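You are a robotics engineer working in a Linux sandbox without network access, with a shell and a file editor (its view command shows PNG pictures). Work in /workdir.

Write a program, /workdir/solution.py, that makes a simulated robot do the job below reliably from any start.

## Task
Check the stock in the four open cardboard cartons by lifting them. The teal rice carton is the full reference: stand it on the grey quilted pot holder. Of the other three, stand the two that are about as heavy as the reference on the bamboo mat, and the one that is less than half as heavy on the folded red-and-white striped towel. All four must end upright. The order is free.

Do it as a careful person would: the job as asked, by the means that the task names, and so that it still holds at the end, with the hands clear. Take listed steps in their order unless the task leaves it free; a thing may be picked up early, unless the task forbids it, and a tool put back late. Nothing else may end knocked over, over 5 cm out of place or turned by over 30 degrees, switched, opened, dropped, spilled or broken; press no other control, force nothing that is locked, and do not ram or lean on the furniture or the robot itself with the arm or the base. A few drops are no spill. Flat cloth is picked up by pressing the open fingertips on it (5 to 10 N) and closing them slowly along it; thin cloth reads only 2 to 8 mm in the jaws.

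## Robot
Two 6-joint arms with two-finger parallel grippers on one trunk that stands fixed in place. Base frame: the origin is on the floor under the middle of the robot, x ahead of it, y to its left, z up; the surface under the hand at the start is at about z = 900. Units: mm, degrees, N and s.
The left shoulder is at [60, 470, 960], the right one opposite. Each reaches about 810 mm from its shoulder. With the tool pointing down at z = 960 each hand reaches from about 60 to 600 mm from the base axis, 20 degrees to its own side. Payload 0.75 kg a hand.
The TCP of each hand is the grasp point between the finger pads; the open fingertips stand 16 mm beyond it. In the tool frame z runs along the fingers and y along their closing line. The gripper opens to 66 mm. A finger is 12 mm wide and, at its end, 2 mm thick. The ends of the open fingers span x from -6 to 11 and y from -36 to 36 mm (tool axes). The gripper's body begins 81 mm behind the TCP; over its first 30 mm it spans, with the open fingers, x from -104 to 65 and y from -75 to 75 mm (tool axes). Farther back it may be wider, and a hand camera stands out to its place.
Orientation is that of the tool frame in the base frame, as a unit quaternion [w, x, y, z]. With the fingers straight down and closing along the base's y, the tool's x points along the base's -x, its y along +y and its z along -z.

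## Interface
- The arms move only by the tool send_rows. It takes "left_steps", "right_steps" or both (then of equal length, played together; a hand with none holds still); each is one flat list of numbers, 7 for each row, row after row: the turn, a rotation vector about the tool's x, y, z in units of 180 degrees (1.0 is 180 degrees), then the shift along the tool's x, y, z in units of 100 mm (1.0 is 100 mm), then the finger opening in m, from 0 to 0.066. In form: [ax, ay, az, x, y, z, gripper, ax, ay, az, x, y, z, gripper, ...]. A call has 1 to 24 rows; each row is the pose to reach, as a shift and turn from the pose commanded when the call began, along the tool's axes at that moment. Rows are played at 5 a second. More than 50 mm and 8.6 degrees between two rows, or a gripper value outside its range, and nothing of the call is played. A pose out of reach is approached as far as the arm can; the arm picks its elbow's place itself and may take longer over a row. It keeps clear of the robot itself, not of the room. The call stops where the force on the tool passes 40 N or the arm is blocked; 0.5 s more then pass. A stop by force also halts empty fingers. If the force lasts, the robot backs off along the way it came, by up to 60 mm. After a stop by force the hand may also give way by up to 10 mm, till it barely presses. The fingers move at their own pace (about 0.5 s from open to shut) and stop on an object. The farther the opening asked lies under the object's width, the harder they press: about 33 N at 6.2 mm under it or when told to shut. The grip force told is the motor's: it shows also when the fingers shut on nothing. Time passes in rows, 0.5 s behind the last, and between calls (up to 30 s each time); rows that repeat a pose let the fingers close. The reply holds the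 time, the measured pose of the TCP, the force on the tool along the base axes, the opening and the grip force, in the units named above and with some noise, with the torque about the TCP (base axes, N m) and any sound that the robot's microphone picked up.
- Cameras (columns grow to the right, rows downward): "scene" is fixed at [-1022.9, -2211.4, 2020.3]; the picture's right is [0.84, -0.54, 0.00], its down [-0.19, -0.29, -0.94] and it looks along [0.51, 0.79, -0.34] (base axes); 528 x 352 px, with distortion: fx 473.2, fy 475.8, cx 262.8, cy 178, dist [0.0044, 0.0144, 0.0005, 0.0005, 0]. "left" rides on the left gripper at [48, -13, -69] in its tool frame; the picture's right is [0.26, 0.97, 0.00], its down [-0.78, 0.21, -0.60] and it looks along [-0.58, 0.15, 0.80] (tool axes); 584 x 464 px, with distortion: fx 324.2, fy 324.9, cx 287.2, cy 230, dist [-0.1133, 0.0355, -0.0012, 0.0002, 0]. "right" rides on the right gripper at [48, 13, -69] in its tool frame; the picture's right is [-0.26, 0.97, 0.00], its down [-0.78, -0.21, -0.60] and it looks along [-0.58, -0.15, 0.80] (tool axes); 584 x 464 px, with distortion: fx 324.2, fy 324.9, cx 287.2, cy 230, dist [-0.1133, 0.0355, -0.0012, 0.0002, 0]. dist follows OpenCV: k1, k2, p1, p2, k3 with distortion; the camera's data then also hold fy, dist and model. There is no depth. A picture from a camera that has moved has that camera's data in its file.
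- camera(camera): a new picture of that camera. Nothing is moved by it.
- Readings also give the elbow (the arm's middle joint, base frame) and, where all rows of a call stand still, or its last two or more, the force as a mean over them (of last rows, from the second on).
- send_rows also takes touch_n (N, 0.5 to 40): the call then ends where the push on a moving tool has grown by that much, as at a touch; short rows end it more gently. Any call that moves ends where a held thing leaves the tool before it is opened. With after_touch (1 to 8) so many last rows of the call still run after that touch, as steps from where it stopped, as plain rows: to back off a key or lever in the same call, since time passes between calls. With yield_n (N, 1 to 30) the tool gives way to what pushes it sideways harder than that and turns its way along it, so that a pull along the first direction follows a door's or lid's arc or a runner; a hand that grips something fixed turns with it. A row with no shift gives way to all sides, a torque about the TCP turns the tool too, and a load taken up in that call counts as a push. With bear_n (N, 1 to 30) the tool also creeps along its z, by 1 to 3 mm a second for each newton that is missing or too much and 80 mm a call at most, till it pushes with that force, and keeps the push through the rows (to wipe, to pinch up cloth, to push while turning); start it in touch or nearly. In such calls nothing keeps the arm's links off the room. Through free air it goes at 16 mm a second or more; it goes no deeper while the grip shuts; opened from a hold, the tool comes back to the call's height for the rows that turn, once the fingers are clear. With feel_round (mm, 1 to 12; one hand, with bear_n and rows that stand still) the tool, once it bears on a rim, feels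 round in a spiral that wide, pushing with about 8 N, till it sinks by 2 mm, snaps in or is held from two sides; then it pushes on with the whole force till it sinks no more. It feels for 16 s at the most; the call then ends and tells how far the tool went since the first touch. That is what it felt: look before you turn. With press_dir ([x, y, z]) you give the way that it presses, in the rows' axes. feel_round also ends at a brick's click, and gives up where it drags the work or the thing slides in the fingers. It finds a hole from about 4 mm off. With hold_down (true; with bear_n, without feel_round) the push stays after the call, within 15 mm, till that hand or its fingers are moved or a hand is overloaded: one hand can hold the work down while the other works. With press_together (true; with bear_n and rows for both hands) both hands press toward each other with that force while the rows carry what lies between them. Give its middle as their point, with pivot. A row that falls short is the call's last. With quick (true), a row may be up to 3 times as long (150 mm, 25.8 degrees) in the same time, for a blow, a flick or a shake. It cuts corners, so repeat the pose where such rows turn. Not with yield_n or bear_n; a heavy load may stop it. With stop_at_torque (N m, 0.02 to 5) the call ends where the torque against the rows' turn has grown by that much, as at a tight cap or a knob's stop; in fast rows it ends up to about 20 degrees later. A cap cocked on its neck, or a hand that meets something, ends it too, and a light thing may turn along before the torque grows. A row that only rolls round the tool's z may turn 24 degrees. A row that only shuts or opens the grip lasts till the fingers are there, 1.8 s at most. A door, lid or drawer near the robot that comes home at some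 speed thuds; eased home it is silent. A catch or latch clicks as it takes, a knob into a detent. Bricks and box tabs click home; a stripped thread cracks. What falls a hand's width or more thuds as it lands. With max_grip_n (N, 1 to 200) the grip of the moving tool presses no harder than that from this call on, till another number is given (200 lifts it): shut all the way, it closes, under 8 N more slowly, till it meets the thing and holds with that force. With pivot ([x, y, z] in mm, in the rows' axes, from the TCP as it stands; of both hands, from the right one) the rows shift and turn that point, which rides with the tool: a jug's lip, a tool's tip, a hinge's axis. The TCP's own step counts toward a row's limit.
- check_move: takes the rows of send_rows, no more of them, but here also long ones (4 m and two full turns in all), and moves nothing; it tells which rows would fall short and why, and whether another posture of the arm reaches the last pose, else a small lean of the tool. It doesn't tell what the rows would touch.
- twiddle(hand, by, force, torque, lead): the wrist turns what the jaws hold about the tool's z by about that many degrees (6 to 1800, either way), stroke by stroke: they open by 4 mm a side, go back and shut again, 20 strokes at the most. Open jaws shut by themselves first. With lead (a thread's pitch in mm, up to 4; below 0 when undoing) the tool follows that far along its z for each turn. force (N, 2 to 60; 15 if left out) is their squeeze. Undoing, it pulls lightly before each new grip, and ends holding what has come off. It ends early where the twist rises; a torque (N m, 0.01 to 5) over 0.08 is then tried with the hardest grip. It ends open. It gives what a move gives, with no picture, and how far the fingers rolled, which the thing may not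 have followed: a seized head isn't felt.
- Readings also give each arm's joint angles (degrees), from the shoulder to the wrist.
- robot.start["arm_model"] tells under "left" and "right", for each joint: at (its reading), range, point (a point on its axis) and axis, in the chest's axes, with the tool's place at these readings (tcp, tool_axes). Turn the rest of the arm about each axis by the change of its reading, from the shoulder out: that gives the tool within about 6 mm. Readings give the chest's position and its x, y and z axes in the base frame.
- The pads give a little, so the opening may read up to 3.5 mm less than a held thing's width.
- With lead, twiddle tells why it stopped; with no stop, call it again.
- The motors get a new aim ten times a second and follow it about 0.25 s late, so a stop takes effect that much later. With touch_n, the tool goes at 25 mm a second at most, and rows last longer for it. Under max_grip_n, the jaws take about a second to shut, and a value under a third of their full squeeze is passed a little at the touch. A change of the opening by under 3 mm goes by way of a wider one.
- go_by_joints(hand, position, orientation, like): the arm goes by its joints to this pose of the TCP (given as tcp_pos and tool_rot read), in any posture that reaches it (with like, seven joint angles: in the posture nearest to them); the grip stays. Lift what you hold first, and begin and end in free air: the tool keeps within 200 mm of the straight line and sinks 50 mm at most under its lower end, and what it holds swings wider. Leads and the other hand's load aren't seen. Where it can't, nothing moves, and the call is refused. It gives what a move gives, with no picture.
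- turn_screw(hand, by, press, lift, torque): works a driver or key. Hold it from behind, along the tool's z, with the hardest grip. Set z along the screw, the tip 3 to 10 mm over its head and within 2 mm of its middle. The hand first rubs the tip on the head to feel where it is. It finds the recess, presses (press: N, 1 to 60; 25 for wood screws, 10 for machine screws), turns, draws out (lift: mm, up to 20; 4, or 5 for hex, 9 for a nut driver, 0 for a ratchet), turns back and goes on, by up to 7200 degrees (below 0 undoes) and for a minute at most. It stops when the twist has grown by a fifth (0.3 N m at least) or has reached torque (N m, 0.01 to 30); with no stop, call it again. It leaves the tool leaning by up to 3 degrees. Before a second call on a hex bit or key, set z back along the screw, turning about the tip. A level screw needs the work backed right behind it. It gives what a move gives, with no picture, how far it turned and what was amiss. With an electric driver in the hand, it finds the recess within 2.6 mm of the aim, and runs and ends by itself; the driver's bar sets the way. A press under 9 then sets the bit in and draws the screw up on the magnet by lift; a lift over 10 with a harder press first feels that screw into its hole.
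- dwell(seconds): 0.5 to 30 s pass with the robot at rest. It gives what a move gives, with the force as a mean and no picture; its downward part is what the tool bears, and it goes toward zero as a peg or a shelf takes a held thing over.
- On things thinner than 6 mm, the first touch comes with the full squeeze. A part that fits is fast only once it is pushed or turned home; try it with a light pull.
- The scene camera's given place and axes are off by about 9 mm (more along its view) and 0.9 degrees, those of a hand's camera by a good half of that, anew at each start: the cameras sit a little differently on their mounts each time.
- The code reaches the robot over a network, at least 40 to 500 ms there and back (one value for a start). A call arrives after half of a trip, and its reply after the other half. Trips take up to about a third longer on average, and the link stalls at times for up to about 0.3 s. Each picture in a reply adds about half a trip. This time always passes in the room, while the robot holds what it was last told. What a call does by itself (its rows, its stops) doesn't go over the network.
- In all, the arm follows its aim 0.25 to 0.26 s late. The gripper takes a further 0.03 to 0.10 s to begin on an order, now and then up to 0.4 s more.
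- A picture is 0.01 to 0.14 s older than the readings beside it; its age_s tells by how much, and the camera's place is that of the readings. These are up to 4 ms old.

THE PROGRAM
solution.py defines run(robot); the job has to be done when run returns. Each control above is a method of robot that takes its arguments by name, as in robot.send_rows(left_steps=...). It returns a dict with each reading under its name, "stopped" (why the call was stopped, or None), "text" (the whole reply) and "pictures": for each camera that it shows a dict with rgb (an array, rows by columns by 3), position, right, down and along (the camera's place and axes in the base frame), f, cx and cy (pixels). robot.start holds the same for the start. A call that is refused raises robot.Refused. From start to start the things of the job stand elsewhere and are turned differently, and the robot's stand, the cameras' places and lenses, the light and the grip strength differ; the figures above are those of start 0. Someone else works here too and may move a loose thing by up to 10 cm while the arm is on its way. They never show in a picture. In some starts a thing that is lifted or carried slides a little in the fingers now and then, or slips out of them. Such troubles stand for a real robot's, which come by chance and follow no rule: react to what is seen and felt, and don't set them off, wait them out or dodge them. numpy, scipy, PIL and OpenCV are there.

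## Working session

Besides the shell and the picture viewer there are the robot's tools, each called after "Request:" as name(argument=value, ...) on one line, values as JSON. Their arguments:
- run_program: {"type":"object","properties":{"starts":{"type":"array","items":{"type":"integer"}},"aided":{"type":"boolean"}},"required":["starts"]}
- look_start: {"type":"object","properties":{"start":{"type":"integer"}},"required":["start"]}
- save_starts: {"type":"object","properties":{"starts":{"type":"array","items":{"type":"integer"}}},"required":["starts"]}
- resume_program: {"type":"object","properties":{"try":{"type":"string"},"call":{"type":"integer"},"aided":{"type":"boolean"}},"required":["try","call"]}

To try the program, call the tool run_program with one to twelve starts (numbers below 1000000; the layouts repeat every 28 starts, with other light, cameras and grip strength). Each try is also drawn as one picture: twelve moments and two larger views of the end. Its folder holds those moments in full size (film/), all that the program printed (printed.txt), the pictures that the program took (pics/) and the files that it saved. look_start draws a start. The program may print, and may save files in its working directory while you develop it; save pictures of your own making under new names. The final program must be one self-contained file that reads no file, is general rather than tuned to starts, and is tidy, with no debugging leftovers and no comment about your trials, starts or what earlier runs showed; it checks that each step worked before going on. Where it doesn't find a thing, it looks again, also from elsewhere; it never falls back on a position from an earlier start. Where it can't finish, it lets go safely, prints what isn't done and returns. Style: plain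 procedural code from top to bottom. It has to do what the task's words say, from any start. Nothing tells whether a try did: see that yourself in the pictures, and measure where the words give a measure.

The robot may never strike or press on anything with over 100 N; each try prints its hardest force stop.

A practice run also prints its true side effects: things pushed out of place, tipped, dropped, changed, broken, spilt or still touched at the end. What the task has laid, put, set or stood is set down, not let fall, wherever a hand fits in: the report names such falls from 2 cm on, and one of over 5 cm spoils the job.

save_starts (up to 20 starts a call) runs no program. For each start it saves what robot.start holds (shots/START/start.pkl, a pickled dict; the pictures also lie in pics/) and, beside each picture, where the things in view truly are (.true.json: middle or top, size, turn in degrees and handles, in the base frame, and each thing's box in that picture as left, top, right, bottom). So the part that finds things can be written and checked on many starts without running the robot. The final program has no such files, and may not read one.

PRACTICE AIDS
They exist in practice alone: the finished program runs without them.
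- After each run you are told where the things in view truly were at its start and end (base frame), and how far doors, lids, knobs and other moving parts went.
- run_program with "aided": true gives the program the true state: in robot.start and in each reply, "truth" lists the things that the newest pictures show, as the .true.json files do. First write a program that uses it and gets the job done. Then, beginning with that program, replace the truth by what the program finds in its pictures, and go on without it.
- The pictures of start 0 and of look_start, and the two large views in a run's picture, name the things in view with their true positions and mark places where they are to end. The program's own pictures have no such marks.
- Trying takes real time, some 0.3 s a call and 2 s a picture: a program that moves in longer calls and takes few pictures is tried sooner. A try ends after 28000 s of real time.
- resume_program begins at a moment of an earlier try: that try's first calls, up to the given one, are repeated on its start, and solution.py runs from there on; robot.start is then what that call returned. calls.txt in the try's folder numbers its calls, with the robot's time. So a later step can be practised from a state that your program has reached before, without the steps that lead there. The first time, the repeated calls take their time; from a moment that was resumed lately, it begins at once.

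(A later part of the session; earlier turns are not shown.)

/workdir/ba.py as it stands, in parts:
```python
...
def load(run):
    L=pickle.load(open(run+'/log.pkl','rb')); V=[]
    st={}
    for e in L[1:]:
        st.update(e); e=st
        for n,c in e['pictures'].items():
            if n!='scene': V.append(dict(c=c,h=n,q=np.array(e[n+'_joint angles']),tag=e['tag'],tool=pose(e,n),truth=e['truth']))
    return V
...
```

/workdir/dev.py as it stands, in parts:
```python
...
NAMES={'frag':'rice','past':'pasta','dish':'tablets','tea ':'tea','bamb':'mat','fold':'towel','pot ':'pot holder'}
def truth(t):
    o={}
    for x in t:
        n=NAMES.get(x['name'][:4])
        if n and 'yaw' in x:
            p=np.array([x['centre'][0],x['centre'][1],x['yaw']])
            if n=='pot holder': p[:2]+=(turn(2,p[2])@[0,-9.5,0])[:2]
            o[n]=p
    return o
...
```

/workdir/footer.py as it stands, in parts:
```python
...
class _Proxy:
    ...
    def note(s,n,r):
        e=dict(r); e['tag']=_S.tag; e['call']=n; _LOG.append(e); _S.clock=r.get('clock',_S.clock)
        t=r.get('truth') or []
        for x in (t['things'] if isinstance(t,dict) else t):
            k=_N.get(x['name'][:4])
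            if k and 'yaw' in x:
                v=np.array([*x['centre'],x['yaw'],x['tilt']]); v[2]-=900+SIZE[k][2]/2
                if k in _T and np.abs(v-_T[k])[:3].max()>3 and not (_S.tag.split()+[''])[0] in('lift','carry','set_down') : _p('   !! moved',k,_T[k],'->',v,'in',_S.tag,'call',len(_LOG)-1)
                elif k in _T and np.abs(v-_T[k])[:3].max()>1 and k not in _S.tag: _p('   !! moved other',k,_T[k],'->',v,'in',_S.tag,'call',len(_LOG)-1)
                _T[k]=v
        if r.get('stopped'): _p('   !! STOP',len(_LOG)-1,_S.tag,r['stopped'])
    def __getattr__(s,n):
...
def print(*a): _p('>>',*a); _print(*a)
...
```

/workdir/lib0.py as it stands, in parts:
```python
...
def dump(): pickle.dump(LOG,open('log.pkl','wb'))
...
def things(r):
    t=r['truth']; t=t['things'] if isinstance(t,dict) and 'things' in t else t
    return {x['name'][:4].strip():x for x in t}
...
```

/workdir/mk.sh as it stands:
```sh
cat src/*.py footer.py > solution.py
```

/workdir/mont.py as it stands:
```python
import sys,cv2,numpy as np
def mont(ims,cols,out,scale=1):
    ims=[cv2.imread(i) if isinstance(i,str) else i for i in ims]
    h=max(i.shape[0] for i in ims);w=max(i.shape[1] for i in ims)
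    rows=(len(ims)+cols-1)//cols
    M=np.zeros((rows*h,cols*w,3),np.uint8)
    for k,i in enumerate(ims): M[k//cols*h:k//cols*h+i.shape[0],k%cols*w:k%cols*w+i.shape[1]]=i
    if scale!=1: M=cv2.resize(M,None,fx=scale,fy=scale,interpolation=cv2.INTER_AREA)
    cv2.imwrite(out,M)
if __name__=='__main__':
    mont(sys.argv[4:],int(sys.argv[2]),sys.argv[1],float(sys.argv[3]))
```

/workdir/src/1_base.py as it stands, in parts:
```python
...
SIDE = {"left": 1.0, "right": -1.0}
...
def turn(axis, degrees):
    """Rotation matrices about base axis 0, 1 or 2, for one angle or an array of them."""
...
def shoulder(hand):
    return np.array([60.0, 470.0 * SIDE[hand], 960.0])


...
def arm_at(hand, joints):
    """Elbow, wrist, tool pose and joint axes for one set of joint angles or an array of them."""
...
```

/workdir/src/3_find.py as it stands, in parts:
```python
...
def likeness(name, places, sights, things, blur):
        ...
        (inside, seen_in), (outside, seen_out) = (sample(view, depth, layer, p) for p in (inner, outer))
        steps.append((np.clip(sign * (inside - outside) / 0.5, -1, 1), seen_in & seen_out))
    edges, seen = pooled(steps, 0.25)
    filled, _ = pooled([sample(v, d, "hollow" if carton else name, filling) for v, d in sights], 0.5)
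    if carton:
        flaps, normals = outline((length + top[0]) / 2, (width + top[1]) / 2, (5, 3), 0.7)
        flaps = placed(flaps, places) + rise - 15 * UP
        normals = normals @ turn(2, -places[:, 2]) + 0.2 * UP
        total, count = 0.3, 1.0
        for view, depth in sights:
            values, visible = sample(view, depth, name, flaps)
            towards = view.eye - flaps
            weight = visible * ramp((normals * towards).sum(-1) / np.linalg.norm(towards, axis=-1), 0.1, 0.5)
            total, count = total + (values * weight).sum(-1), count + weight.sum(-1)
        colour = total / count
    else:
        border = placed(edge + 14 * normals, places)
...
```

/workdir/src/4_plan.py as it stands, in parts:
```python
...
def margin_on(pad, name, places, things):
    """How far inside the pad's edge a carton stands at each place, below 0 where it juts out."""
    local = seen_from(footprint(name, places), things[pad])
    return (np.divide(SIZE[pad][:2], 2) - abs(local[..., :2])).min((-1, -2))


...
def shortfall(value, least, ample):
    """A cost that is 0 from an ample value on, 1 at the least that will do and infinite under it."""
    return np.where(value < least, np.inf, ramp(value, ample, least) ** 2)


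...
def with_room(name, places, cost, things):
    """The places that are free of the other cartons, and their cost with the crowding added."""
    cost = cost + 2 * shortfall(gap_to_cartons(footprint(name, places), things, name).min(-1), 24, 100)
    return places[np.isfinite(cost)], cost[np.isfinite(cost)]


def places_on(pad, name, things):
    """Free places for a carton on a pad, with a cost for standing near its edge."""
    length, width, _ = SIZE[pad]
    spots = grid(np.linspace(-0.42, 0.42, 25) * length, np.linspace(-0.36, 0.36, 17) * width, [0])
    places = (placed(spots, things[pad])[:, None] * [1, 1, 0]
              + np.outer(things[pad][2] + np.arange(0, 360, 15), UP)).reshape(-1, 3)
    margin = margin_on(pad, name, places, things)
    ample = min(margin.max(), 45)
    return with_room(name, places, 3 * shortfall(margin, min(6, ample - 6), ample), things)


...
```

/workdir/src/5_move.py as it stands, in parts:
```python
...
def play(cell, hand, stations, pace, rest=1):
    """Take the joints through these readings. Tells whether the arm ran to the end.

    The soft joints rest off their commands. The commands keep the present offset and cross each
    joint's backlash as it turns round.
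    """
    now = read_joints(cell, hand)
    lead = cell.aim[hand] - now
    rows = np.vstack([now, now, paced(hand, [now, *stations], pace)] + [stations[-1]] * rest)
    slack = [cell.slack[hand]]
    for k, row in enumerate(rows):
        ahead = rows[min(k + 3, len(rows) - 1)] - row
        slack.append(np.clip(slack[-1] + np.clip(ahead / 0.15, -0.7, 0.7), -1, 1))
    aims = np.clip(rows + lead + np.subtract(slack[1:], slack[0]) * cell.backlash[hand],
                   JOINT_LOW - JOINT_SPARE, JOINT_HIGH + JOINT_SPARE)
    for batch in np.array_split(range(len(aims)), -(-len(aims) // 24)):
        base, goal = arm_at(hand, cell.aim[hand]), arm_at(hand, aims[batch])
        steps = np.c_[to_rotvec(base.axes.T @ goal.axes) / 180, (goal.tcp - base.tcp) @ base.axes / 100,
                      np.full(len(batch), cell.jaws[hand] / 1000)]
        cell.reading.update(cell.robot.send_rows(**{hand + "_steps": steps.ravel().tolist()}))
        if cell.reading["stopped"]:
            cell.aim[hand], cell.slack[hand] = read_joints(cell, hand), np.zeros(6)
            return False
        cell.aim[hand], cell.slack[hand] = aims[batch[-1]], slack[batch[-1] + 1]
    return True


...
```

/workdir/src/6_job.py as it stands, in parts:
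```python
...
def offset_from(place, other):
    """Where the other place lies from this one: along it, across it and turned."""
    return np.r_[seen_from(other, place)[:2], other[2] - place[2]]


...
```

View /workdir/runs/013_start0/film.png

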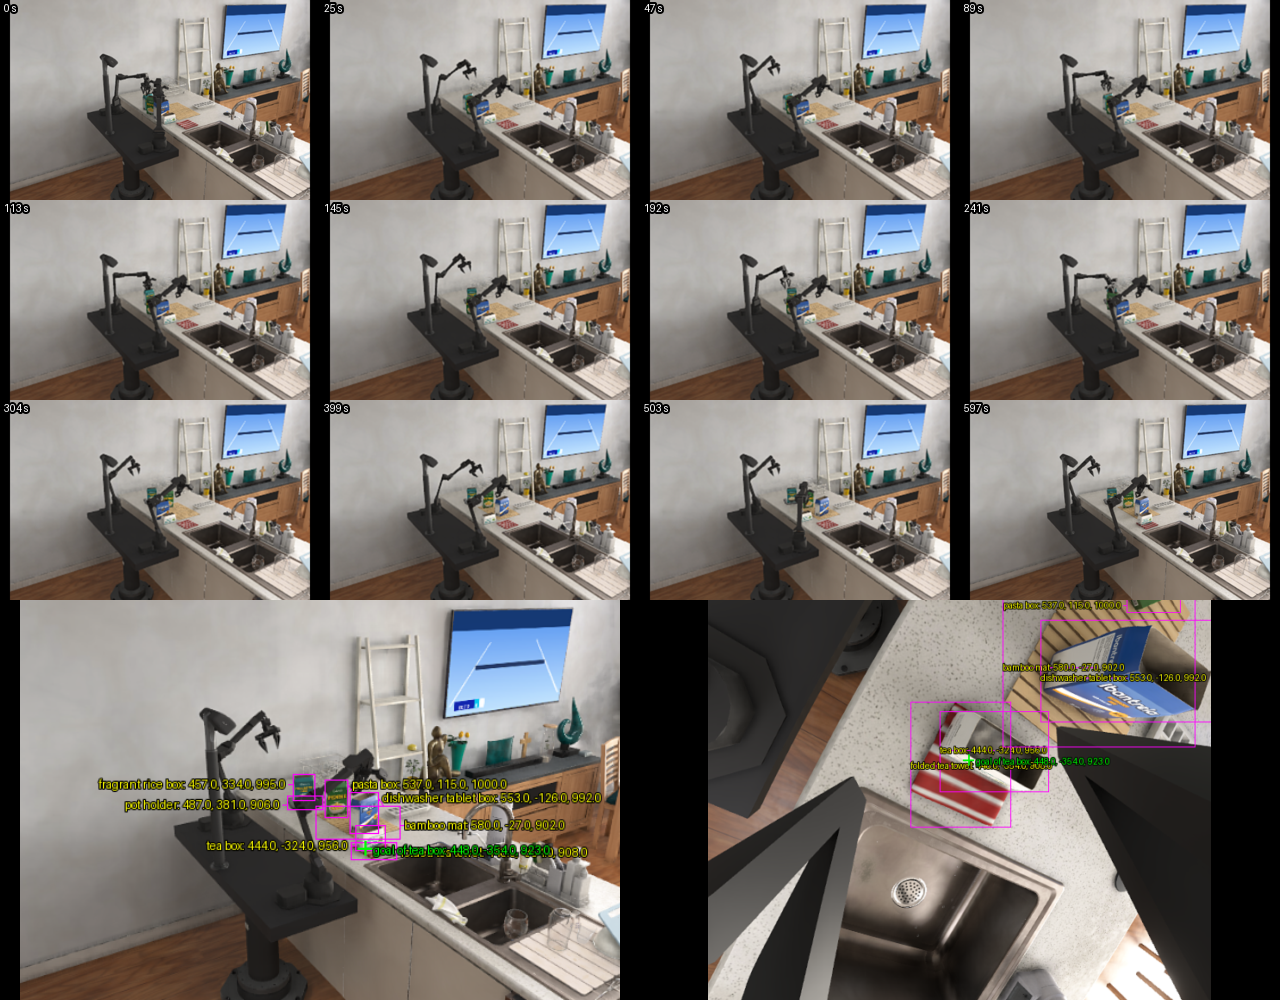

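```bash
cd /workdir && python3 - <<'EOF'
s=open('src/4_plan.py').read()
s=s.replace('''    return with_room(name, places, 3 * shortfall(margin, min(6, ample - 6), ample), things)''','''    off_middle = np.linalg.norm(places[:, :2] - things[pad][:2], axis=1) * (pad != "mat")
    return with_room(name, places, 3 * shortfall(margin, min(6, ample - 6), ample) + off_middle / 15, things)''')
open('src/4_plan.py','w').write(s)
s=open('src/3_find.py').read()
s=s.replace("total, count = 0.3, 1.0","total, count = 0.4, 1.0")
open('src/3_find.py','w').write(s)
s=open('src/5_move.py').read()
s=s.replace("np.subtract(slack[1:], slack[0]) * cell.backlash[hand]","0.75 * np.subtract(slack[1:], slack[0]) * cell.backlash[hand]")
open('src/5_move.py','w').write(s)
EOF
cat > rep.py <<'EOF'
from dev import *
import re
num=lambda s:np.array([float(x) for x in re.findall(r'-?\d+\.?\d*',s)])
for run in sorted(glob.glob('runs/'+sys.argv[1]+'*'),key=lambda r:(r[:8],int(r.split('start')[1]))):
    L=open(run+'/dev.txt').read().split('\n'); log=pickle.load(open(run+'/log.pkl','rb'))
    T={}; tl={}
    for e in log:
        if e.get('truth'):
            T.update(truth(e['truth'])); tl.update({NAMES[x['name'][:4]]:x['tilt'] for x in e['truth'] if x['name'][:4] in NAMES and 'tilt' in x})
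    G=dict(rice='pot holder',pasta='mat',tablets='mat',tea='towel')
    print('==',run[5:],' '.join(f"{n[:3]} m{margin_on(G[n],n,T[n],T):.0f} t{tl[n]:.0f}" for n in G if n in T and G[n] in T),L[-2],'cross',[int(l.split()[-1]) for l in L if 'cross' in l])
    blocks='\n'.join(L).split('PLAN ')
    for l in blocks[0].split('\n'):
        if '!!' in l: print(l[:150])
    for b in blocks[1:]:
        ls=b.split('\n'); w=ls[0].split(); tag=''; M={}; F=[]; ex=[]; wt=''
        for l in ls[1:]:
            if l.startswith('--'): tag=l.split()[1]
            elif l.startswith('   mv'):
                d=dict(miss=num(l.split('miss')[1].split(']')[0]),pos=num(l.split('pos')[1].split(']')[0]),T=num(l.split(' T ')[1]) if ' T ' in l else [],F=num(l.split(' F ')[1].split(']')[0]),g=num(l.split(' g ')[1])[0]); M.setdefault(tag,[]).append(d)
            elif l.startswith('   find') and tag=='close_in': F.append(num(l.split('[')[1])); ex+=[] if num(l.split('[')[-1])[0]>50 else ['   weak '+l.strip()]
            elif 'weighs' in l: wt=l.split()[-2]
            elif ('!!' in l and not ('moved '+w[0] in l and ('let_go' in l or 'grasp' in l) and np.abs(num(l.split('[')[1].split(']')[0])-num(l.split('[')[2].split(']')[0]))[:3].max()<9)) or l.startswith('>>') or 'Error' in l: ex.append(l[:170])
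        o=f"  {w[0][:3]} {w[1][0]} t{float(w[3]):.0f} d{w[5]}{'S'*(float(w[7])>5)} c{w[-1]} W{wt}"
        if len(F)>1: o+=f" looks{len(F)} hov{np.round(offset_from(F[0],F[1]-[0,0,180*round((F[1][2]-F[0][2])/180)])).astype(int)}"
        if 'lift' in M and len(M['lift'][-1]['T']):
            a,c=M['grasp'][-1],M['lift'][-1]; R=turn(2,a['T'][3]); d=((c['T'][:3]-a['T'][:3])-(c['pos']-a['pos']))@R
            o+=f" ng{len(M['grasp'])} dz{a['miss'][2]:.0f} gerr{np.round(d).astype(int)}"
        if 'carry' in M and len(M['carry'][0]['T']):
            h=[m['T'][2] for m in M['carry']]; o+=f" h{min(h):.0f}-{max(h):.0f} tilt{max(m['T'][4] for m in M['carry']):.0f}"
        if 'set_down' in M: m=M['set_down'][-1]; o+=f" sd{len(M['set_down'])}"+(f" z{m['T'][2]:.0f} t{m['T'][4]:.0f}" if len(m['T']) else '')
        if M: o+=f" F{max(np.linalg.norm(m['F']) for v in M.values() for m in v):.0f}"
        print(o); [print(x) for x in ex]
EOF
sh mk.sh
```

```text
(no output)
```

Request:
run_program(starts=[1,2,3,6,7,26], aided=true)

```text
start 1: the program ran to its end; ended at 713 s after 329 calls; force stops 2, the hardest at 40 N; side effects: none; picture: runs/014_start1/film.png
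truly, at the start (base frame, mm): fragrant rice box middle [330.0, 130.0, 985.0], turned 0.0 degrees; pot holder middle [532.0, 307.0, 906.0], turned 131.0 degrees; tea box middle [330.0, -230.0, 939.0], turned 0.0 degrees; folded tea towel middle [313.0, -383.0, 908.0], turned -176.0 degrees; pasta box middle [303.0, 37.0, 995.0], turned -14.0 degrees; bamboo mat middle [580.0, -50.0, 902.0], turned -90.0 degrees; dishwasher tablet box middle [313.0, -105.0, 987.0], turned 152.0 degrees
truly, at the end (base frame, mm): fragrant rice box middle [530.0, 315.0, 996.0], turned -4.0 degrees; pot holder middle [533.0, 307.0, 906.0], turned 131.0 degrees; tea box middle [316.0, -381.0, 956.0], turned -86.0 degrees; folded tea towel middle [313.0, -382.0, 908.0], turned -176.0 degrees; pasta box middle [523.0, 102.0, 1000.0], turned -1.0 degrees; bamboo mat middle [580.0, -50.0, 902.0], turned -90.0 degrees; dishwasher tablet box middle [569.0, -132.0, 992.0], turned -166.0 degrees
The rice carton weighs 5.8 N.
The tablets carton weighs 6.9 N.
The tea carton weighs 1.2 N.
The pasta carton needs another go: it isn't where it was.
The pasta carton needs another go: it isn't where it was.
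The pasta carton weighs 5.1 N.

start 2: the program ran to its end; ended at 484 s after 239 calls; force stops 0; side effects: none; picture: runs/014_start2/film.png
truly, at the start (base frame, mm): fragrant rice box middle [380.0, 142.0, 985.0], turned 0.0 degrees; pot holder middle [435.0, 418.0, 906.0], turned -58.0 degrees; tea box middle [380.0, -218.0, 939.0], turned 0.0 degrees; folded tea towel middle [526.0, -374.0, 908.0], turned -116.0 degrees; pasta box middle [365.0, 46.0, 995.0], turned -12.0 degrees; bamboo mat middle [630.0, -38.0, 902.0], turned -90.0 degrees; dishwasher tablet box middle [391.0, -104.0, 987.0], turned 162.0 degrees
truly, at the end (base frame, mm): fragrant rice box middle [414.0, 409.0, 995.0], turned -12.0 degrees; pot holder middle [436.0, 417.0, 906.0], turned -58.0 degrees; tea box middle [520.0, -375.0, 956.0], turned -26.0 degrees; folded tea towel middle [526.0, -374.0, 908.0], turned -116.0 degrees; pasta box middle [598.0, 72.0, 1000.0], turned -30.0 degrees; bamboo mat middle [630.0, -38.0, 902.0], turned -90.0 degrees; dishwasher tablet box middle [611.0, -168.0, 992.0], turned 179.0 degrees
The rice carton weighs 3.8 N.
The tablets carton weighs 5.4 N.
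The tea carton weighs 1.2 N.
The pasta carton weighs 3.5 N.

start 3: the program ran to its end; ended at 1761 s after 742 calls; force stops 1, the hardest at 40 N; side effects: none; picture: runs/014_start3/film.png
truly, at the start (base frame, mm): fragrant rice box middle [397.0, 49.0, 985.0], turned -2.0 degrees; pot holder middle [493.0, 274.0, 906.0], turned 146.0 degrees; tea box middle [387.0, -326.0, 939.0], turned 180.0 degrees; folded tea towel middle [601.0, -430.0, 908.0], turned 115.0 degrees; pasta box middle [381.0, -56.0, 995.0], turned 98.0 degrees; bamboo mat middle [662.0, -100.0, 902.0], turned -90.0 degrees; dishwasher tablet box middle [327.0, -180.0, 987.0], turned -178.0 degrees
truly, at the end (base frame, mm): fragrant rice box middle [489.0, 277.0, 996.0], turned 13.0 degrees; pot holder middle [491.0, 274.0, 906.0], turned 146.0 degrees; tea box middle [424.0, -298.0, 939.0], turned -80.0 degrees; folded tea towel middle [601.0, -431.0, 908.0], turned 115.0 degrees; pasta box middle [427.0, -60.0, 995.0], turned 82.0 degrees; bamboo mat middle [662.0, -100.0, 902.0], turned -90.0 degrees; dishwasher tablet box middle [633.0, -229.0, 992.0], turned 178.0 degrees
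The rice carton weighs 5.9 N.
The tea carton weighs 1.5 N.
The tablets carton weighs 5.6 N.
The tablets carton needs another go: the right hand doesn't get to its pose.
The pasta carton weighs 1.2 N.
Not done: the pasta carton isn't seen standing on the towel.
Not done: the tea carton isn't seen standing on the mat.

start 6: the program ran to its end; ended at 556 s after 267 calls; force stops 1, the hardest at 40 N; side effects: none; picture: runs/014_start6/film.png
truly, at the start (base frame, mm): fragrant rice box middle [466.0, 165.0, 985.0], turned -176.0 degrees; pot holder middle [555.0, 352.0, 906.0], turned 65.0 degrees; tea box middle [441.0, -250.0, 939.0], turned -156.0 degrees; folded tea towel middle [530.0, -428.0, 908.0], turned -90.0 degrees; pasta box middle [420.0, 15.0, 995.0], turned -174.0 degrees; bamboo mat middle [680.0, -87.0, 902.0], turned -90.0 degrees; dishwasher tablet box middle [444.0, -116.0, 987.0], turned -174.0 degrees
truly, at the end (base frame, mm): fragrant rice box middle [542.0, 350.0, 995.0], turned -160.0 degrees; pot holder middle [556.0, 352.0, 906.0], turned 65.0 degrees; tea box middle [522.0, -423.0, 956.0], turned -90.0 degrees; folded tea towel middle [530.0, -428.0, 908.0], turned -90.0 degrees; pasta box middle [640.0, -53.0, 1000.0], turned -166.0 degrees; bamboo mat middle [680.0, -87.0, 902.0], turned -90.0 degrees; dishwasher tablet box middle [636.0, -232.0, 992.0], turned 179.0 degrees
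The rice carton weighs 4.5 N.
The tea carton weighs -2.2 N.
The tablets carton weighs 4.8 N.
The pasta carton weighs 0.9 N.

start 7: the program ran to its end; ended at 530 s after 252 calls; force stops 0; side effects: none; picture: runs/014_start7/film.png
truly, at the start (base frame, mm): fragrant rice box middle [397.0, 101.0, 985.0], turned 130.0 degrees; pot holder middle [486.0, 336.0, 906.0], turned -143.0 degrees; tea box middle [401.0, -235.0, 939.0], turned -1.0 degrees; folded tea towel middle [367.0, -416.0, 908.0], turned -174.0 degrees; pasta box middle [380.0, -16.0, 995.0], turned 0.0 degrees; bamboo mat middle [630.0, -86.0, 902.0], turned -90.0 degrees; dishwasher tablet box middle [347.0, -107.0, 987.0], turned 12.0 degrees
truly, at the end (base frame, mm): fragrant rice box middle [478.0, 342.0, 995.0], turned 127.0 degrees; pot holder middle [486.0, 334.0, 906.0], turned -143.0 degrees; tea box middle [374.0, -398.0, 956.0], turned -85.0 degrees; folded tea towel middle [374.0, -416.0, 908.0], turned -175.0 degrees; pasta box middle [596.0, -40.0, 1000.0], turned 30.0 degrees; bamboo mat middle [630.0, -86.0, 902.0], turned -90.0 degrees; dishwasher tablet box middle [597.0, -214.0, 992.0], turned 0.0 degrees
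The rice carton weighs 4.0 N.
The tea carton weighs 0.2 N.
The tablets carton weighs 6.2 N.
The pasta carton weighs 6.4 N.

start 26: the program ran to its end; ended at 1048 s after 526 calls; force stops 4, the hardest at 40 N; side effects: none; picture: runs/014_start26/film.png
truly, at the start (base frame, mm): fragrant rice box middle [451.0, -34.0, 985.0], turned -2.0 degrees; pot holder middle [568.0, 219.0, 906.0], turned -172.0 degrees; tea box middle [382.0, -349.0, 939.0], turned 175.0 degrees; folded tea towel middle [406.0, -540.0, 908.0], turned 35.0 degrees; pasta box middle [382.0, -122.0, 995.0], turned -160.0 degrees; bamboo mat middle [670.0, -200.0, 902.0], turned -90.0 degrees; dishwasher tablet box middle [403.0, -227.0, 987.0], turned 174.0 degrees
truly, at the end (base frame, mm): fragrant rice box middle [547.0, 232.0, 996.0], turned 9.0 degrees; pot holder middle [566.0, 222.0, 906.0], turned -172.0 degrees; tea box middle [405.0, -531.0, 956.0], turned 124.0 degrees; folded tea towel middle [407.0, -540.0, 908.0], turned 35.0 degrees; pasta box middle [620.0, -344.0, 1000.0], turned 180.0 degrees; bamboo mat middle [670.0, -200.0, 902.0], turned -90.0 degrees; dishwasher tablet box middle [643.0, -211.0, 992.0], turned 178.0 degrees
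The tea carton weighs 1.5 N.
The tablets carton weighs 5.5 N.
The pasta carton weighs 4.2 N.
The rice carton needs another go: it isn't where it was.
The rice carton needs another go: it isn't where it was.
The rice carton needs another go: it isn't where it was.
The rice carton needs another go: it isn't where it was.
The rice carton needs another go: the left hand doesn't get to its pose.
The rice carton needs another go: the left hand doesn't get to its pose.
The rice carton needs another go: it isn't where it was.
The rice carton needs another go: it isn't where it was.
The rice carton weighs 1.8 N.
```

```bash
cd /workdir; python3 rep.py 014
```

```text
== 014_start1 ric m27 t1 pas m22 t0 tab m48 t0 tea m8 t0 cpu 47 cross [6, 7, 9, 10, 10, 10, 10]
  ric l t10 d36 c-2.3 W5.8 looks2 hov[ 0  1 -1] ng3 dz-2 gerr[0 0 1] h32-40 tilt1 sd4 z11 t1 F29
   !! moved other tablets [ 313.  -105.    -0.5  152.     0. ] -> [850.  500.  -24.5 -90.    0. ] in carry rice call 48
   !! moved other tablets [850.  500.  -24.5 -90.    0. ] -> [ 313.  -105.    -0.5  152.     0. ] in set_down rice call 49
   !! moved other tablets [ 313.  -105.    -0.5  152.     0. ] -> [850.  500.  -24.5 -90.    0. ] in set_down rice call 49
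   !! moved other tablets [850.  500.  -24.5 -90.    0. ] -> [ 313.  -105.    -0.5  152.     0. ] in set_down rice call 50
   !! moved other tablets [ 313.  -105.    -0.5  152.     0. ] -> [850.  500.  -24.5 -90.    0. ] in set_down rice call 50
   !! moved other tablets [850.  500.  -24.5 -90.    0. ] -> [ 313.  -105.    -0.5  152.     0. ] in set_down rice call 51
   !! moved other tablets [ 313.  -105.    -0.5  152.     0. ] -> [850.  500.  -24.5 -90.    0. ] in set_down rice call 51
   !! moved other tablets [850.  500.  -24.5 -90.    0. ] -> [ 313.  -105.    -0.5  152.     0. ] in set_down rice call 52
   !! moved other tablets [ 313.  -105.    -0.5  152.     0. ] -> [850.  500.  -24.5 -90.    0. ] in set_down rice call 52
   !! moved tablets [850.  500.  -24.5 -90.    0. ] -> [ 313.  -105.    -0.5  152.     0. ] in let_go rice call 53
   !! moved tablets [ 313.  -105.    -0.5  152.     0. ] -> [850.  500.  -24.5 -90.    0. ] in let_go rice call 53
   !! moved tablets [850.  500.  -24.5 -90.    0. ] -> [ 313.  -105.    -0.5  152.     0. ] in let_go rice call 54
   !! moved tablets [ 313.  -105.    -0.5  152.     0. ] -> [850.  500.  -24.5 -90.    0. ] in let_go rice call 54
   !! moved tablets [850.  500.  -24.5 -90.    0. ] -> [ 313.  -105.    -0.5  152.     0. ] in let_go rice call 55
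  tab r t30 d36 c1.3 W6.9 looks2 hov[ 0 -2  0] ng3 dz-1 gerr[ 0 -1  1] h32-44 tilt1 sd5 z6 t0 F37
  tea r t5 d36 c0.4 W1.2 looks2 hov[ 2  0 -1] ng3 dz-0 gerr[ 0 -1  2] h38-39 tilt2 sd16 z17 t0 F38
   !! moved other towel [ 313. -382.    0. -176.    0.] -> [ 311. -383.    0. -176.    0.] in set_down tea call 162
   !! STOP 163 set_down tea stopped in row 4 (right hand): the force on the tool passed its limit at 40 N (the readings are from after the stop); the commanded pose is no
   !! STOP 165 set_down tea stopped in row 4 (right hand): the force on the tool passed its limit at 40 N (the readings are from after the stop); the commanded pose is no
  pas l t-30 d27 c2.9 W looks3 hov[ 0  0 -2] F21
>> The pasta carton needs another go: it isn't where it was.
  pas l t-30 d27 c3.9 W looks3 hov[0 0 1] F23
>> The pasta carton needs another go: it isn't where it was.
  pas l t-30 d27 c4.8 W5.1 looks2 hov[1 0 0] ng3 dz1 gerr[0 3 0] h36-41 tilt1 sd5 z5 t0 F37
== 014_start2 ric m22 t1 pas m41 t0 tab m43 t0 tea m4 t0 cpu 32 cross [7, 10, 10, 12, 13]
  ric l t5 d36 c-2.4 W3.8 looks2 hov[ 2  0 -1] ng4 dz-0 gerr[ 0 -1  2] h35-39 tilt4 sd6 z11 t3 F28
  tab r t35 d30 c1.6 W5.4 looks2 hov[-4 -1  0] ng3 dz-3 gerr[0 3 1] h28-40 tilt1 sd5 z6 t0 F38
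  tea r t5 d36 c0.4 W1.2 looks2 hov[ 1 -1 -1] ng4 dz0 gerr[ 1 -3  1] h35-40 tilt2 sd5 z17 t1 F20
  pas l t50 d36S c3.6 W3.5 looks2 hov[-2 -2 -1] ng3 dz1 gerr[-1  1  0] h35-40 tilt0 sd5 z5 t1 F38
== 014_start3 ric m26 t1 pas m-131 t0 tab m35 t0 tea m-195 t0 cpu 146 cross [9, 11, 11, 11, 11, 11, 11, 11, 11, 11, 11, 11, 11, 11, 11]
  ric l t20 d36 c-1.9 W5.9 looks2 hov[3 1 1] ng4 dz0 gerr[ 0 -1  1] h34-38 tilt4 sd7 z12 t4 F34
   !! moved other tablets [ 327.  -180.    -0.5 -178.     0. ] -> [850.  500.  -24.5 -90.    0. ] in carry rice call 49
   !! moved other tablets [850.  500.  -24.5 -90.    0. ] -> [ 327.  -180.    -0.5 -178.     0. ] in set_down rice call 50
   !! moved other tablets [ 327.  -180.    -0.5 -178.     0. ] -> [850.  500.  -24.5 -90.    0. ] in set_down rice call 50
   !! moved other tablets [850.  500.  -24.5 -90.    0. ] -> [ 327.  -180.    -0.5 -178.     0. ] in set_down rice call 51
   !! moved other tablets [ 327.  -180.    -0.5 -178.     0. ] -> [850.  500.  -24.5 -90.    0. ] in set_down rice call 51
   !! moved other tablets [850.  500.  -24.5 -90.    0. ] -> [ 327.  -180.    -0.5 -178.     0. ] in set_down rice call 52
   !! moved other tablets [ 327.  -180.    -0.5 -178.     0. ] -> [850.  500.  -24.5 -90.    0. ] in set_down rice call 52
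   !! moved other tablets [850.  500.  -24.5 -90.    0. ] -> [ 327.  -180.    -0.5 -178.     0. ] in set_down rice call 53
   !! moved other tablets [ 327.  -180.    -0.5 -178.     0. ] -> [850.  500.  -24.5 -90.    0. ] in set_down rice call 53
   !! moved other tablets [850.  500.  -24.5 -90.    0. ] -> [ 327.  -180.    -0.5 -178.     0. ] in set_down rice call 54
   !! moved other tablets [ 327.  -180.    -0.5 -178.     0. ] -> [850.  500.  -24.5 -90.    0. ] in set_down rice call 54
   !! moved other tablets [850.  500.  -24.5 -90.    0. ] -> [ 327.  -180.    -0.5 -178.     0. ] in set_down rice call 55
   !! moved other tablets [ 327.  -180.    -0.5 -178.     0. ] -> [850.  500.  -24.5 -90.    0. ] in set_down rice call 55
   !! moved other tablets [850.  500.  -24.5 -90.    0. ] -> [ 327.  -180.    -0.5 -178.     0. ] in set_down rice call 56
   !! moved other tablets [ 327.  -180.    -0.5 -178.     0. ] -> [850.  500.  -24.5 -90.    0. ] in set_down rice call 56
   !! moved tablets [850.  500.  -24.5 -90.    0. ] -> [ 327.  -180.    -0.5 -178.     0. ] in let_go rice call 57
   !! moved tablets [ 327.  -180.    -0.5 -178.     0. ] -> [850.  500.  -24.5 -90.    0. ] in let_go rice call 57
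   !! moved tablets [850.  500.  -24.5 -90.    0. ] -> [ 327.  -180.    -0.5 -178.     0. ] in let_go rice call 58
  tea r t10 d36 c0.6 W1.5 looks2 hov[ 2  0 -3] ng3 dz1 gerr[-1  0  2] h38-42 tilt4 sd5 z19 t5 F26
  tab r t30 d36 c3.3 W5.6 looks2 hov[ 3 -1  0] ng3 dz1 gerr[0 1 0] h34-42 tilt1 sd4 z6 t1 F39
   !! STOP 157 set_down tablets stopped in row 6 (right hand): the force on the tool passed its limit at 40 N (the readings are from after the stop); the commanded pose i
>> The tablets carton needs another go: the right hand doesn't get to its pose.
  pas r t55 d36S c3.9 W1.2 looks2 hov[ 5 -2  0] ng6 dz-0 gerr[-1  0  0] sd5 z0 t0 F22
  tea r t5 d36 c5.7 W looks2 hov[ 2 -1  0] ng4 dz-7 gerr[0 1 1] h30-32 tilt2 sd7 z0 t0 F28
  pas r t20 d36 c3.4 W looks2 hov[-2 -2  2] ng3 dz1 gerr[ 0 -1  1] h37-37 tilt2 sd5 z1 t2 F32
  pas r t20 d36 c3.3 W looks2 hov[-3 -2  0] ng3 dz0 gerr[0 0 0] h36-36 tilt1 sd5 z1 t1 F33
  pas r t20 d36 c3.2 W looks2 hov[ 0 -2 -1] ng3 dz0 gerr[-1 -2  1] h35-35 tilt1 sd8 z1 t1 F34
  pas r t20 d36 c3.2 W looks2 hov[ 2 -2 -1] ng6 dz-2 gerr[ 0 12  0] h33-33 tilt1 sd5 z1 t2 F34
  pas r t20 d36 c3.2 W looks2 hov[ 1 -1  0] ng4 dz-0 gerr[0 0 1] h36-36 tilt1 sd6 z1 t2 F35
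  pas r t20 d36 c3.2 W looks2 hov[-1 -1  0] ng5 dz-8 gerr[-2  2  0] h13-13 tilt2 sd4 z0 t1 F36
  pas r t20 d36 c3.2 W looks2 hov[ 1 -1 -1] ng3 dz2 gerr[0 0 1] h38-38 tilt2 sd7 z1 t2 F35
  pas r t20 d36 c3.2 W looks2 hov[ 1 -2 -1] ng3 dz-0 gerr[0 0 1] h35-35 tilt1 sd8 z1 t2 F35
  pas r t20 d36 c3.2 W looks2 hov[ 0 -1 -2] ng3 dz-1 gerr[0 1 1] h22-22 tilt1 sd8 z1 t2 F36
>> Not done: the pasta carton isn't seen standing on the towel.
>> Not done: the tea carton isn't seen standing on the mat.
== 014_start6 ric m14 t1 pas m34 t0 tab m20 t0 tea m1 t0 cpu 47 cross [0, 2, 2, 3, 7]
  ric l t10 d36 c-2.4 W4.5 looks2 hov[4 1 1] ng6 dz1 gerr[1 1 0] h33-48 tilt2 sd7 z12 t3 F36
  tea r t5 d36 c0.4 W-2.2 looks2 hov[ 1 -1  0] ng4 dz1 gerr[0 1 2] h35-37 tilt2 sd5 z18 t2 F29
  tab r t35 d30 c2.3 W4.8 looks2 hov[ 2  0 -1] ng3 dz1 gerr[-1  2  0] h32-56 tilt3 sd5 z4 t0 F35
   !! STOP 178 carry tablets stopped in row 8 (right hand): the force on the tool passed its limit at 40 N (the readings are from after the stop); the commanded pose is n
  pas r t65 d36S c4.1 W0.9 looks2 hov[0 1 0] ng5 dz0 gerr[0 1 1] h32-37 tilt1 sd5 z5 t1 F36
== 014_start7 ric m34 t1 pas m39 t0 tab m32 t0 tea m-9 t0 cpu 41 cross [9, 11, 10, 11, 12]
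  ric l t10 d36 c-2.4 W4.0 looks2 hov[-1  0  0] ng4 dz-5 gerr[1 1 1] h30-35 tilt1 sd5 z10 t1 F33
   !! moved other pot holder [ 486.   336.     0.5 -143.     0. ] -> [ 486.   334.     0.5 -143.     0. ] in set_down rice call 53
  tea r t5 d36 c0.4 W0.2 looks2 hov[2 1 0] ng3 dz0 gerr[0 1 2] h37-38 tilt3 sd16 z17 t0 F40
   !! moved other towel [ 363. -416.    0. -173.    0.] -> [ 365. -416.    0. -173.    0.] in set_down tea call 118
   !! moved tea [ 364. -397.   17.  -83.    0.] -> [ 376. -397.   17.  -86.    0.] in let_go tea call 121
   !! moved towel [ 365. -416.    0. -173.    0.] -> [ 375. -416.    0. -176.    0.] in let_go tea call 121
  tab r t30 d36 c3.2 W6.2 looks2 hov[ 3 -1  0] ng3 dz-2 gerr[ 0 -1  2] h28-40 tilt1 sd4 z4 t0 F39
  pas r t55 d36S c3.8 W6.4 looks2 hov[-1  0  0] ng3 dz0 gerr[0 0 0] h25-55 tilt2 sd5 z5 t0 F39
== 014_start26 ric m18 t1 pas m29 t0 tab m37 t0 tea m-1 t0 cpu 85 cross [8, 9, 8, 9, 12, 9, 11, 10, 8, 10, 8, 9, 11]
  tea r t5 d36 c0.4 W1.5 looks2 hov[ 1  0 -2] ng3 dz0 gerr[-1 -5  2] h37-39 tilt5 sd5 z19 t4 F31
  tab r t-35 d30 c2.8 W5.5 looks2 hov[ 2  0 -1] ng3 dz0 gerr[0 0 1] h22-32 tilt1 sd5 z4 t0 F38
  pas r t25 d33 c2.4 W4.2 looks2 hov[3 0 0] ng3 dz-1 gerr[ -8   0 -21] h5-15 tilt1 sd2 z5 t0 F33
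  ric l t60 d36S c-0.6 W
>> The rice carton needs another go: it isn't where it was.
  ric l t60 d36S c0.4 W
   weak find rice 1 1 40 [491.6 -56.5   9.1] err [ 40.6 -22.5  11.1] [ 38  60   9 100]
>> The rice carton needs another go: it isn't where it was.
  ric l t60 d36S c1.4 W
>> The rice carton needs another go: it isn't where it was.
  ric l t60 d36S c2.4 W
>> The rice carton needs another go: it isn't where it was.
  ric l t60 d36S c3.4 W looks2 hov[ 2 -3 -1] ng3 dz2 gerr[-1  3  0] sd5 z0 t1 F40
   !! STOP 329 set_down rice stopped in row 6 (left hand): the force on the tool passed its limit at 40 N (the readings are from after the stop); the commanded pose is no
>> The rice carton needs another go: the left hand doesn't get to its pose.
  ric l t60 d36S c4.4 W looks2 hov[ 0 -1  1] ng4 dz1 gerr[-1  2  0] sd4 z1 t2 F39
   !! STOP 378 lift rice stopped in row 4 (left hand): the force on the tool passed its limit at 40 N (the readings are from after the stop); the commanded pose is now th
>> The rice carton needs another go: the left hand doesn't get to its pose.
  ric l t55 d36S c5.3 W
>> The rice carton needs another go: it isn't where it was.
  ric l t55 d36S c6.4 W
>> The rice carton needs another go: it isn't where it was.
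  ric l t60 d36S c7.4 W1.8 looks2 hov[ 0 -2  2] ng4 dz1 gerr[0 3 0] h2-37 tilt2 sd8 z11 t1 F38
   !! STOP 490 carry rice stopped in row 5 (left hand): the force on the tool passed its limit at 40 N (the readings are from after the stop); the commanded pose is now t
   !! STOP 491 carry rice stopped in row 6 (left hand): the force on the tool passed its limit at 40 N (the readings are from after the stop); the commanded pose is now t
   !! moved other tablets [ 643.  -211.     4.5  178.     0. ] -> [850.  400.  -24.5 -90.    0. ] in carry rice call 492
   !! moved other tablets [850.  400.  -24.5 -90.    0. ] -> [ 643.  -211.     4.5  178.     0. ] in carry rice call 493
   !! moved other tablets [ 643.  -211.     4.5  178.     0. ] -> [850.  400.  -24.5 -90.    0. ] in carry rice call 493
   !! moved other tablets [850.  400.  -24.5 -90.    0. ] -> [ 643.  -211.     4.5  178.     0. ] in set_down rice call 494
   !! moved other tablets [ 643.  -211.     4.5  178.     0. ] -> [850.  400.  -24.5 -90.    0. ] in set_down rice call 494
   !! moved other tablets [850.  400.  -24.5 -90.    0. ] -> [ 643.  -211.     4.5  178.     0. ] in set_down rice call 495
   !! moved other tablets [ 643.  -211.     4.5  178.     0. ] -> [850.  400.  -24.5 -90.    0. ] in set_down rice call 495
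   !! moved other tablets [850.  400.  -24.5 -90.    0. ] -> [ 643.  -211.     4.5  178.     0. ] in set_down rice call 496
   !! moved other tablets [ 643.  -211.     4.5  178.     0. ] -> [850.  400.  -24.5 -90.    0. ] in set_down rice call 496
   !! moved other tablets [850.  400.  -24.5 -90.    0. ] -> [ 643.  -211.     4.5  178.     0. ] in set_down rice call 497
   !! moved other tablets [ 643.  -211.     4.5  178.     0. ] -> [850.  400.  -24.5 -90.    0. ] in set_down rice call 497
   !! moved other tablets [850.  400.  -24.5 -90.    0. ] -> [ 643.  -211.     4.5  178.     0. ] in set_down rice call 498
   !! moved other tablets [ 643.  -211.     4.5  178.     0. ] -> [850.  400.  -24.5 -90.    0. ] in set_down rice call 498
   !! moved other tablets [850.  400.  -24.5 -90.    0. ] -> [ 643.  -211.     4.5  178.     0. ] in set_down rice call 499
   !! moved other tablets [ 643.  -211.     4.5  178.     0. ] -> [850.  400.  -24.5 -90.    0. ] in set_down rice call 499
   !! moved other tablets [850.  400.  -24.5 -90.    0. ] -> [ 643.  -211.     4.5  178.     0. ] in set_down rice call 500
   !! moved other tablets [ 643.  -211.     4.5  178.     0. ] -> [850.  400.  -24.5 -90.    0. ] in set_down rice call 500
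   !! moved other pot holder [ 568.   221.     0.5 -172.     0. ] -> [ 566.   222.     0.5 -172.     0. ] in set_down rice call 501
   !! moved other tablets [850.  400.  -24.5 -90.    0. ] -> [ 643.  -211.     4.5  178.     0. ] in set_down rice call 501
   !! moved other tablets [ 643.  -211.     4.5  178.     0. ] -> [850.  400.  -24.5 -90.    0. ] in set_down rice call 501
   !! moved tablets [850.  400.  -24.5 -90.    0. ] -> [ 643.  -211.     4.5  178.     0. ] in let_go rice call 502
   !! moved tablets [ 643.  -211.     4.5  178.     0. ] -> [850.  400.  -24.5 -90.    0. ] in let_go rice call 502
   !! moved tablets [850.  400.  -24.5 -90.    0. ] -> [ 643.  -211.     4.5  178.     0. ] in let_go rice call 503
   !! moved tablets [ 643.  -211.     4.5  178.     0. ] -> [850.  400.  -24.5 -90.    0. ] in let_go rice call 503
   !! moved tablets [850.  400.  -24.5 -90.    0. ] -> [ 643.  -211.     4.5  178.     0. ] in let_go rice call 504
```

```bash
cd /workdir && python3 - <<'EOF'
s=open('footer.py').read()
s=s.replace("if k and 'yaw' in x:","if k and 'yaw' in x and 'rack' not in x['name']:").replace("_S.tag,r['stopped'])","_S.tag,r['stopped'][:90])")
open('footer.py','w').write(s)
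s=open('dev.py').read()
s=s.replace("if n and 'yaw' in x:","if n and 'yaw' in x and 'rack' not in x['name']:")
open('dev.py','w').write(s)
s=open('rep.py').read()
s=s.replace("L=open(run+'/dev.txt').read().split('\\n')","L=[l for l in open(run+'/dev.txt').read().split('\\n') if '[850.' not in l]").replace("and 'tilt' in x}","and 'tilt' in x and 'rack' not in x['name']}").replace("[print(x) for x in ex]","[print(x) for x in ex[:6]]")
open('rep.py','w').write(s)
EOF
cat > w1.py <<'EOF'
from dev import *
def jac(h,q):
    a=arm_at(h,q); piv=[shoulder(h)]*2+[a.elbow]+[a.wrist]*3; sg=[-SIDE[h],1,1,-SIDE[h],1,-SIDE[h]]
    return np.array([s*np.r_[np.cross(x,a.tcp-p)/1000,x] for s,x,p in zip(sg,a.hinges,piv)])
def slim(run):
    f=run+'/slim.pkl'
    if not os.path.exists(f):
        L=pickle.load(open(run+'/log.pkl','rb')); pickle.dump([{k:v for k,v in e.items() if k!='pictures'} for e in L],open(f,'wb'))
    return pickle.load(open(f,'rb'))
if __name__=='__main__':
  L=slim(sys.argv[1]); h=sys.argv[2]
  for i,e in enumerate(L):
    if any(t in e['tag'] for t in sys.argv[3].split(',')) and h+'_joint angles' in e and i<int(sys.argv[4]):
        q=np.delete(e[h+'_joint angles'],2); F=np.array(e.get(h+'_mean force') or e[h+'_contact_force'])
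        print(i,e['tag'][:5],q,'F',F,'tau',np.round(jac(h,q)@np.r_[F,e[h+'_wrist_torque']]*100).astype(int),'z',e[h+'_tcp_pos'][2])
EOF
python3 w1.py runs/014_start3 right "close_in pasta,lift pasta" 225; echo; python3 w1.py runs/014_start6 right "close_in tea,lift tea" 300; python3 - <<'EOF'
from w1 import *
L=slim('runs/014_start1'); print(L[163]['text'][:900])
EOF
```

```text
191 close [ 15.3   1.6  60.6  27.9 108.2  -3.2] F [-13.6  -3.6 -13.3] tau [145 134 463 -34 355  -2] z 1220.9
192 close [ 37.8  19.3  46.5  22.1 100.1 -53.9] F [-15.6 -14.  -13.3] tau [ 93 223 567 -45 499   3] z 1165.5
193 close [ 38.   18.9  45.1  22.  102.1 -53.3] F [ 1.4  0.8 -7.6] tau [-36 359 200 -71 -23   2] z 1175.0
194 close [ 37.6  19.   46.1  22.3 100.7 -54. ] F [-3.  -1.9  0.8] tau [ 44 -82  23  12  92   8] z 1170.1
195 close [ 37.7  18.8  45.   22.4 102.5 -53.1] F [ 0.4 -0.4 -8.6] tau [-38 368 235 -81  11  -1] z 1176.5
196 close [ 38.   18.6  46.9  22.1  99.8 -53.6] F [4.6 2.8 9.2] tau [ -61 -289 -291   45 -118    4] z 1170.1
198 close [ 30.2   6.7  85.5  53.1  68.1 -78.7] F [15.5  9.4  6.1] tau [-228   41 -429   91 -325    0] z 1126.0
208 lift  [ 35.8  11.9  84.9  52.6  61.9 -77.2] F [  0.   -0.3 -15. ] tau [ -38  723  548 -199   20    4] z 1089.0
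209 lift  [ 35.8  11.2  82.9  52.4  62.7 -76.4] F [  0.3   3.8 -14.7] tau [  86  753  512 -201    8  -11] z 1106.7
210 lift  [ 35.8  11.2  84.   53.9  61.3 -79. ] F [1.9 0.8 1.9] tau [-22 -43 -77  -1 -11  -8] z 1104.9
211 lift  [ 35.8  11.3  83.1  52.5  62.6 -76.3] F [-15.1 -10.3 -12.1] tau [ 255  315  690 -175  350    1] z 1104.8
212 lift  [ 35.8  12.2  83.7  53.1  61.6 -78. ] F [2.2 1.2 1.9] tau [-24 -38 -85   1 -19  -9] z 1094.7
213 lift  [ 35.8  12.3  83.4  52.7  62.4 -76.9] F [ -8.1  -5.2 -12.9] tau [ 135  492  605 -179  194    1] z 1095.0

103 close [32.4 11.6 71.3 -3.6 98.3  4.3] F [-15.   -9.8  -9.2] tau [-38 207 602  15 396   3] z 1079.7
104 close [ 32.4  11.1  70.4  -3.7 100.4   4.2] F [ 0.3 -0.7 -9.7] tau [-27 348 238   7 -50  -1] z 1088.2
105 close [32.6 11.1 70.8 -3.7 98.4  4.4] F [5.  2.4 8.5] tau [ -21 -244 -300  -32  -71   -2] z 1086.1
106 close [ 32.3  10.5  70.6  -3.3 100.3   3.9] F [-0.5  0.2 -9.4] tau [ 16 331 235  21 -42   2] z 1091.1
107 close [32.3 11.5 70.7 -3.7 99.   4.5] F [-0.2 -1.4  5.4] tau [ -46 -190 -102  -20   62   -2] z 1083.2
109 close [28.1 11.4 83.8 -4.4 79.1 -0.6] F [5.6 3.6 7.6] tau [  23 -245 -343   10  -98    7] z 1016.9
117 lift  [27.8 13.7 85.7 -4.2 76.5 -1. ] F [ -0.1  -1.1 -11. ] tau [-41 434 309 -16 -19   1] z 989.5
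118 lift  [27.8 12.7 85.7 -4.2 76.3 -1. ] F [14.3  7.2 -0.4] tau [   2  127 -326  -20 -267    3] z 998.1
119 lift  [27.8 12.6 87.4 -4.4 73.3 -0.5] F [4.4 1.5 5.8] tau [ -27 -195 -253  -25  -58   -4] z 990.1
120 lift  [27.8 12.7 85.2 -4.3 76.8 -1.1] F [-16.   -8.7  -8.1] tau [-42 236 645   6 332   7] z 1000.0
121 lift  [27.8 13.4 86.7 -4.3 74.1 -1.1] F [2.3 1.3 5.8] tau [   8 -205 -205  -19  -19   -4] z 986.7
122 lift  [27.7 13.6 86.  -3.8 76.  -1.1] F [-13.2  -6.2  -8.3] tau [ 17 281 577  13 258  -5] z 988.8
clock: 341.7
left_tcp_pos: [298.3, 403.4, 1252.0]
left_tool_rot: [-0.044, -0.322, 0.911, -0.253]
left_contact_force: [-0.1, -0.4, 1.0]
left_wrist_torque: [-0.01, 0.03, 0.0]
left_grip_width: 66.0
left_finger_force: 0.1
left_joint angles: [-8.0, -16.7, 0.0, 74.2, 33.9, 117.1, 48.1]
left_elbow: [31.2, 465.9, 1264.0]
right_tcp_pos: [281.2, -382.7, 936.4]
right_tool_rot: [0.019, 0.68, 0.732, -0.022]
right_contact_force: [1.1, 0.9, 2.8]
right_wrist_torque: [-0.02, -0.18, 0.08]
right_grip_width: 2.6
right_finger_force: 23.9
right_joint angles: [24.0, -16.6, 0.0, 132.0, -3.2, 66.0, 111.2]
right_elbow: [34.0, -481.8, 1265.0]
right joints allow a turn about the tool's z of: [60.0, -280.0]
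chest position: [-0.1, 0.1, 960.0]
chest axes: [[1.0, 0.0, 0.0001], [0.0, 1.0, -0.0001], [-0.0001, 0.0001, 1.0]]
stops so far: 1, the hardest at 40 N
stopped in row 4 (right hand): the force on the tool passed it
```

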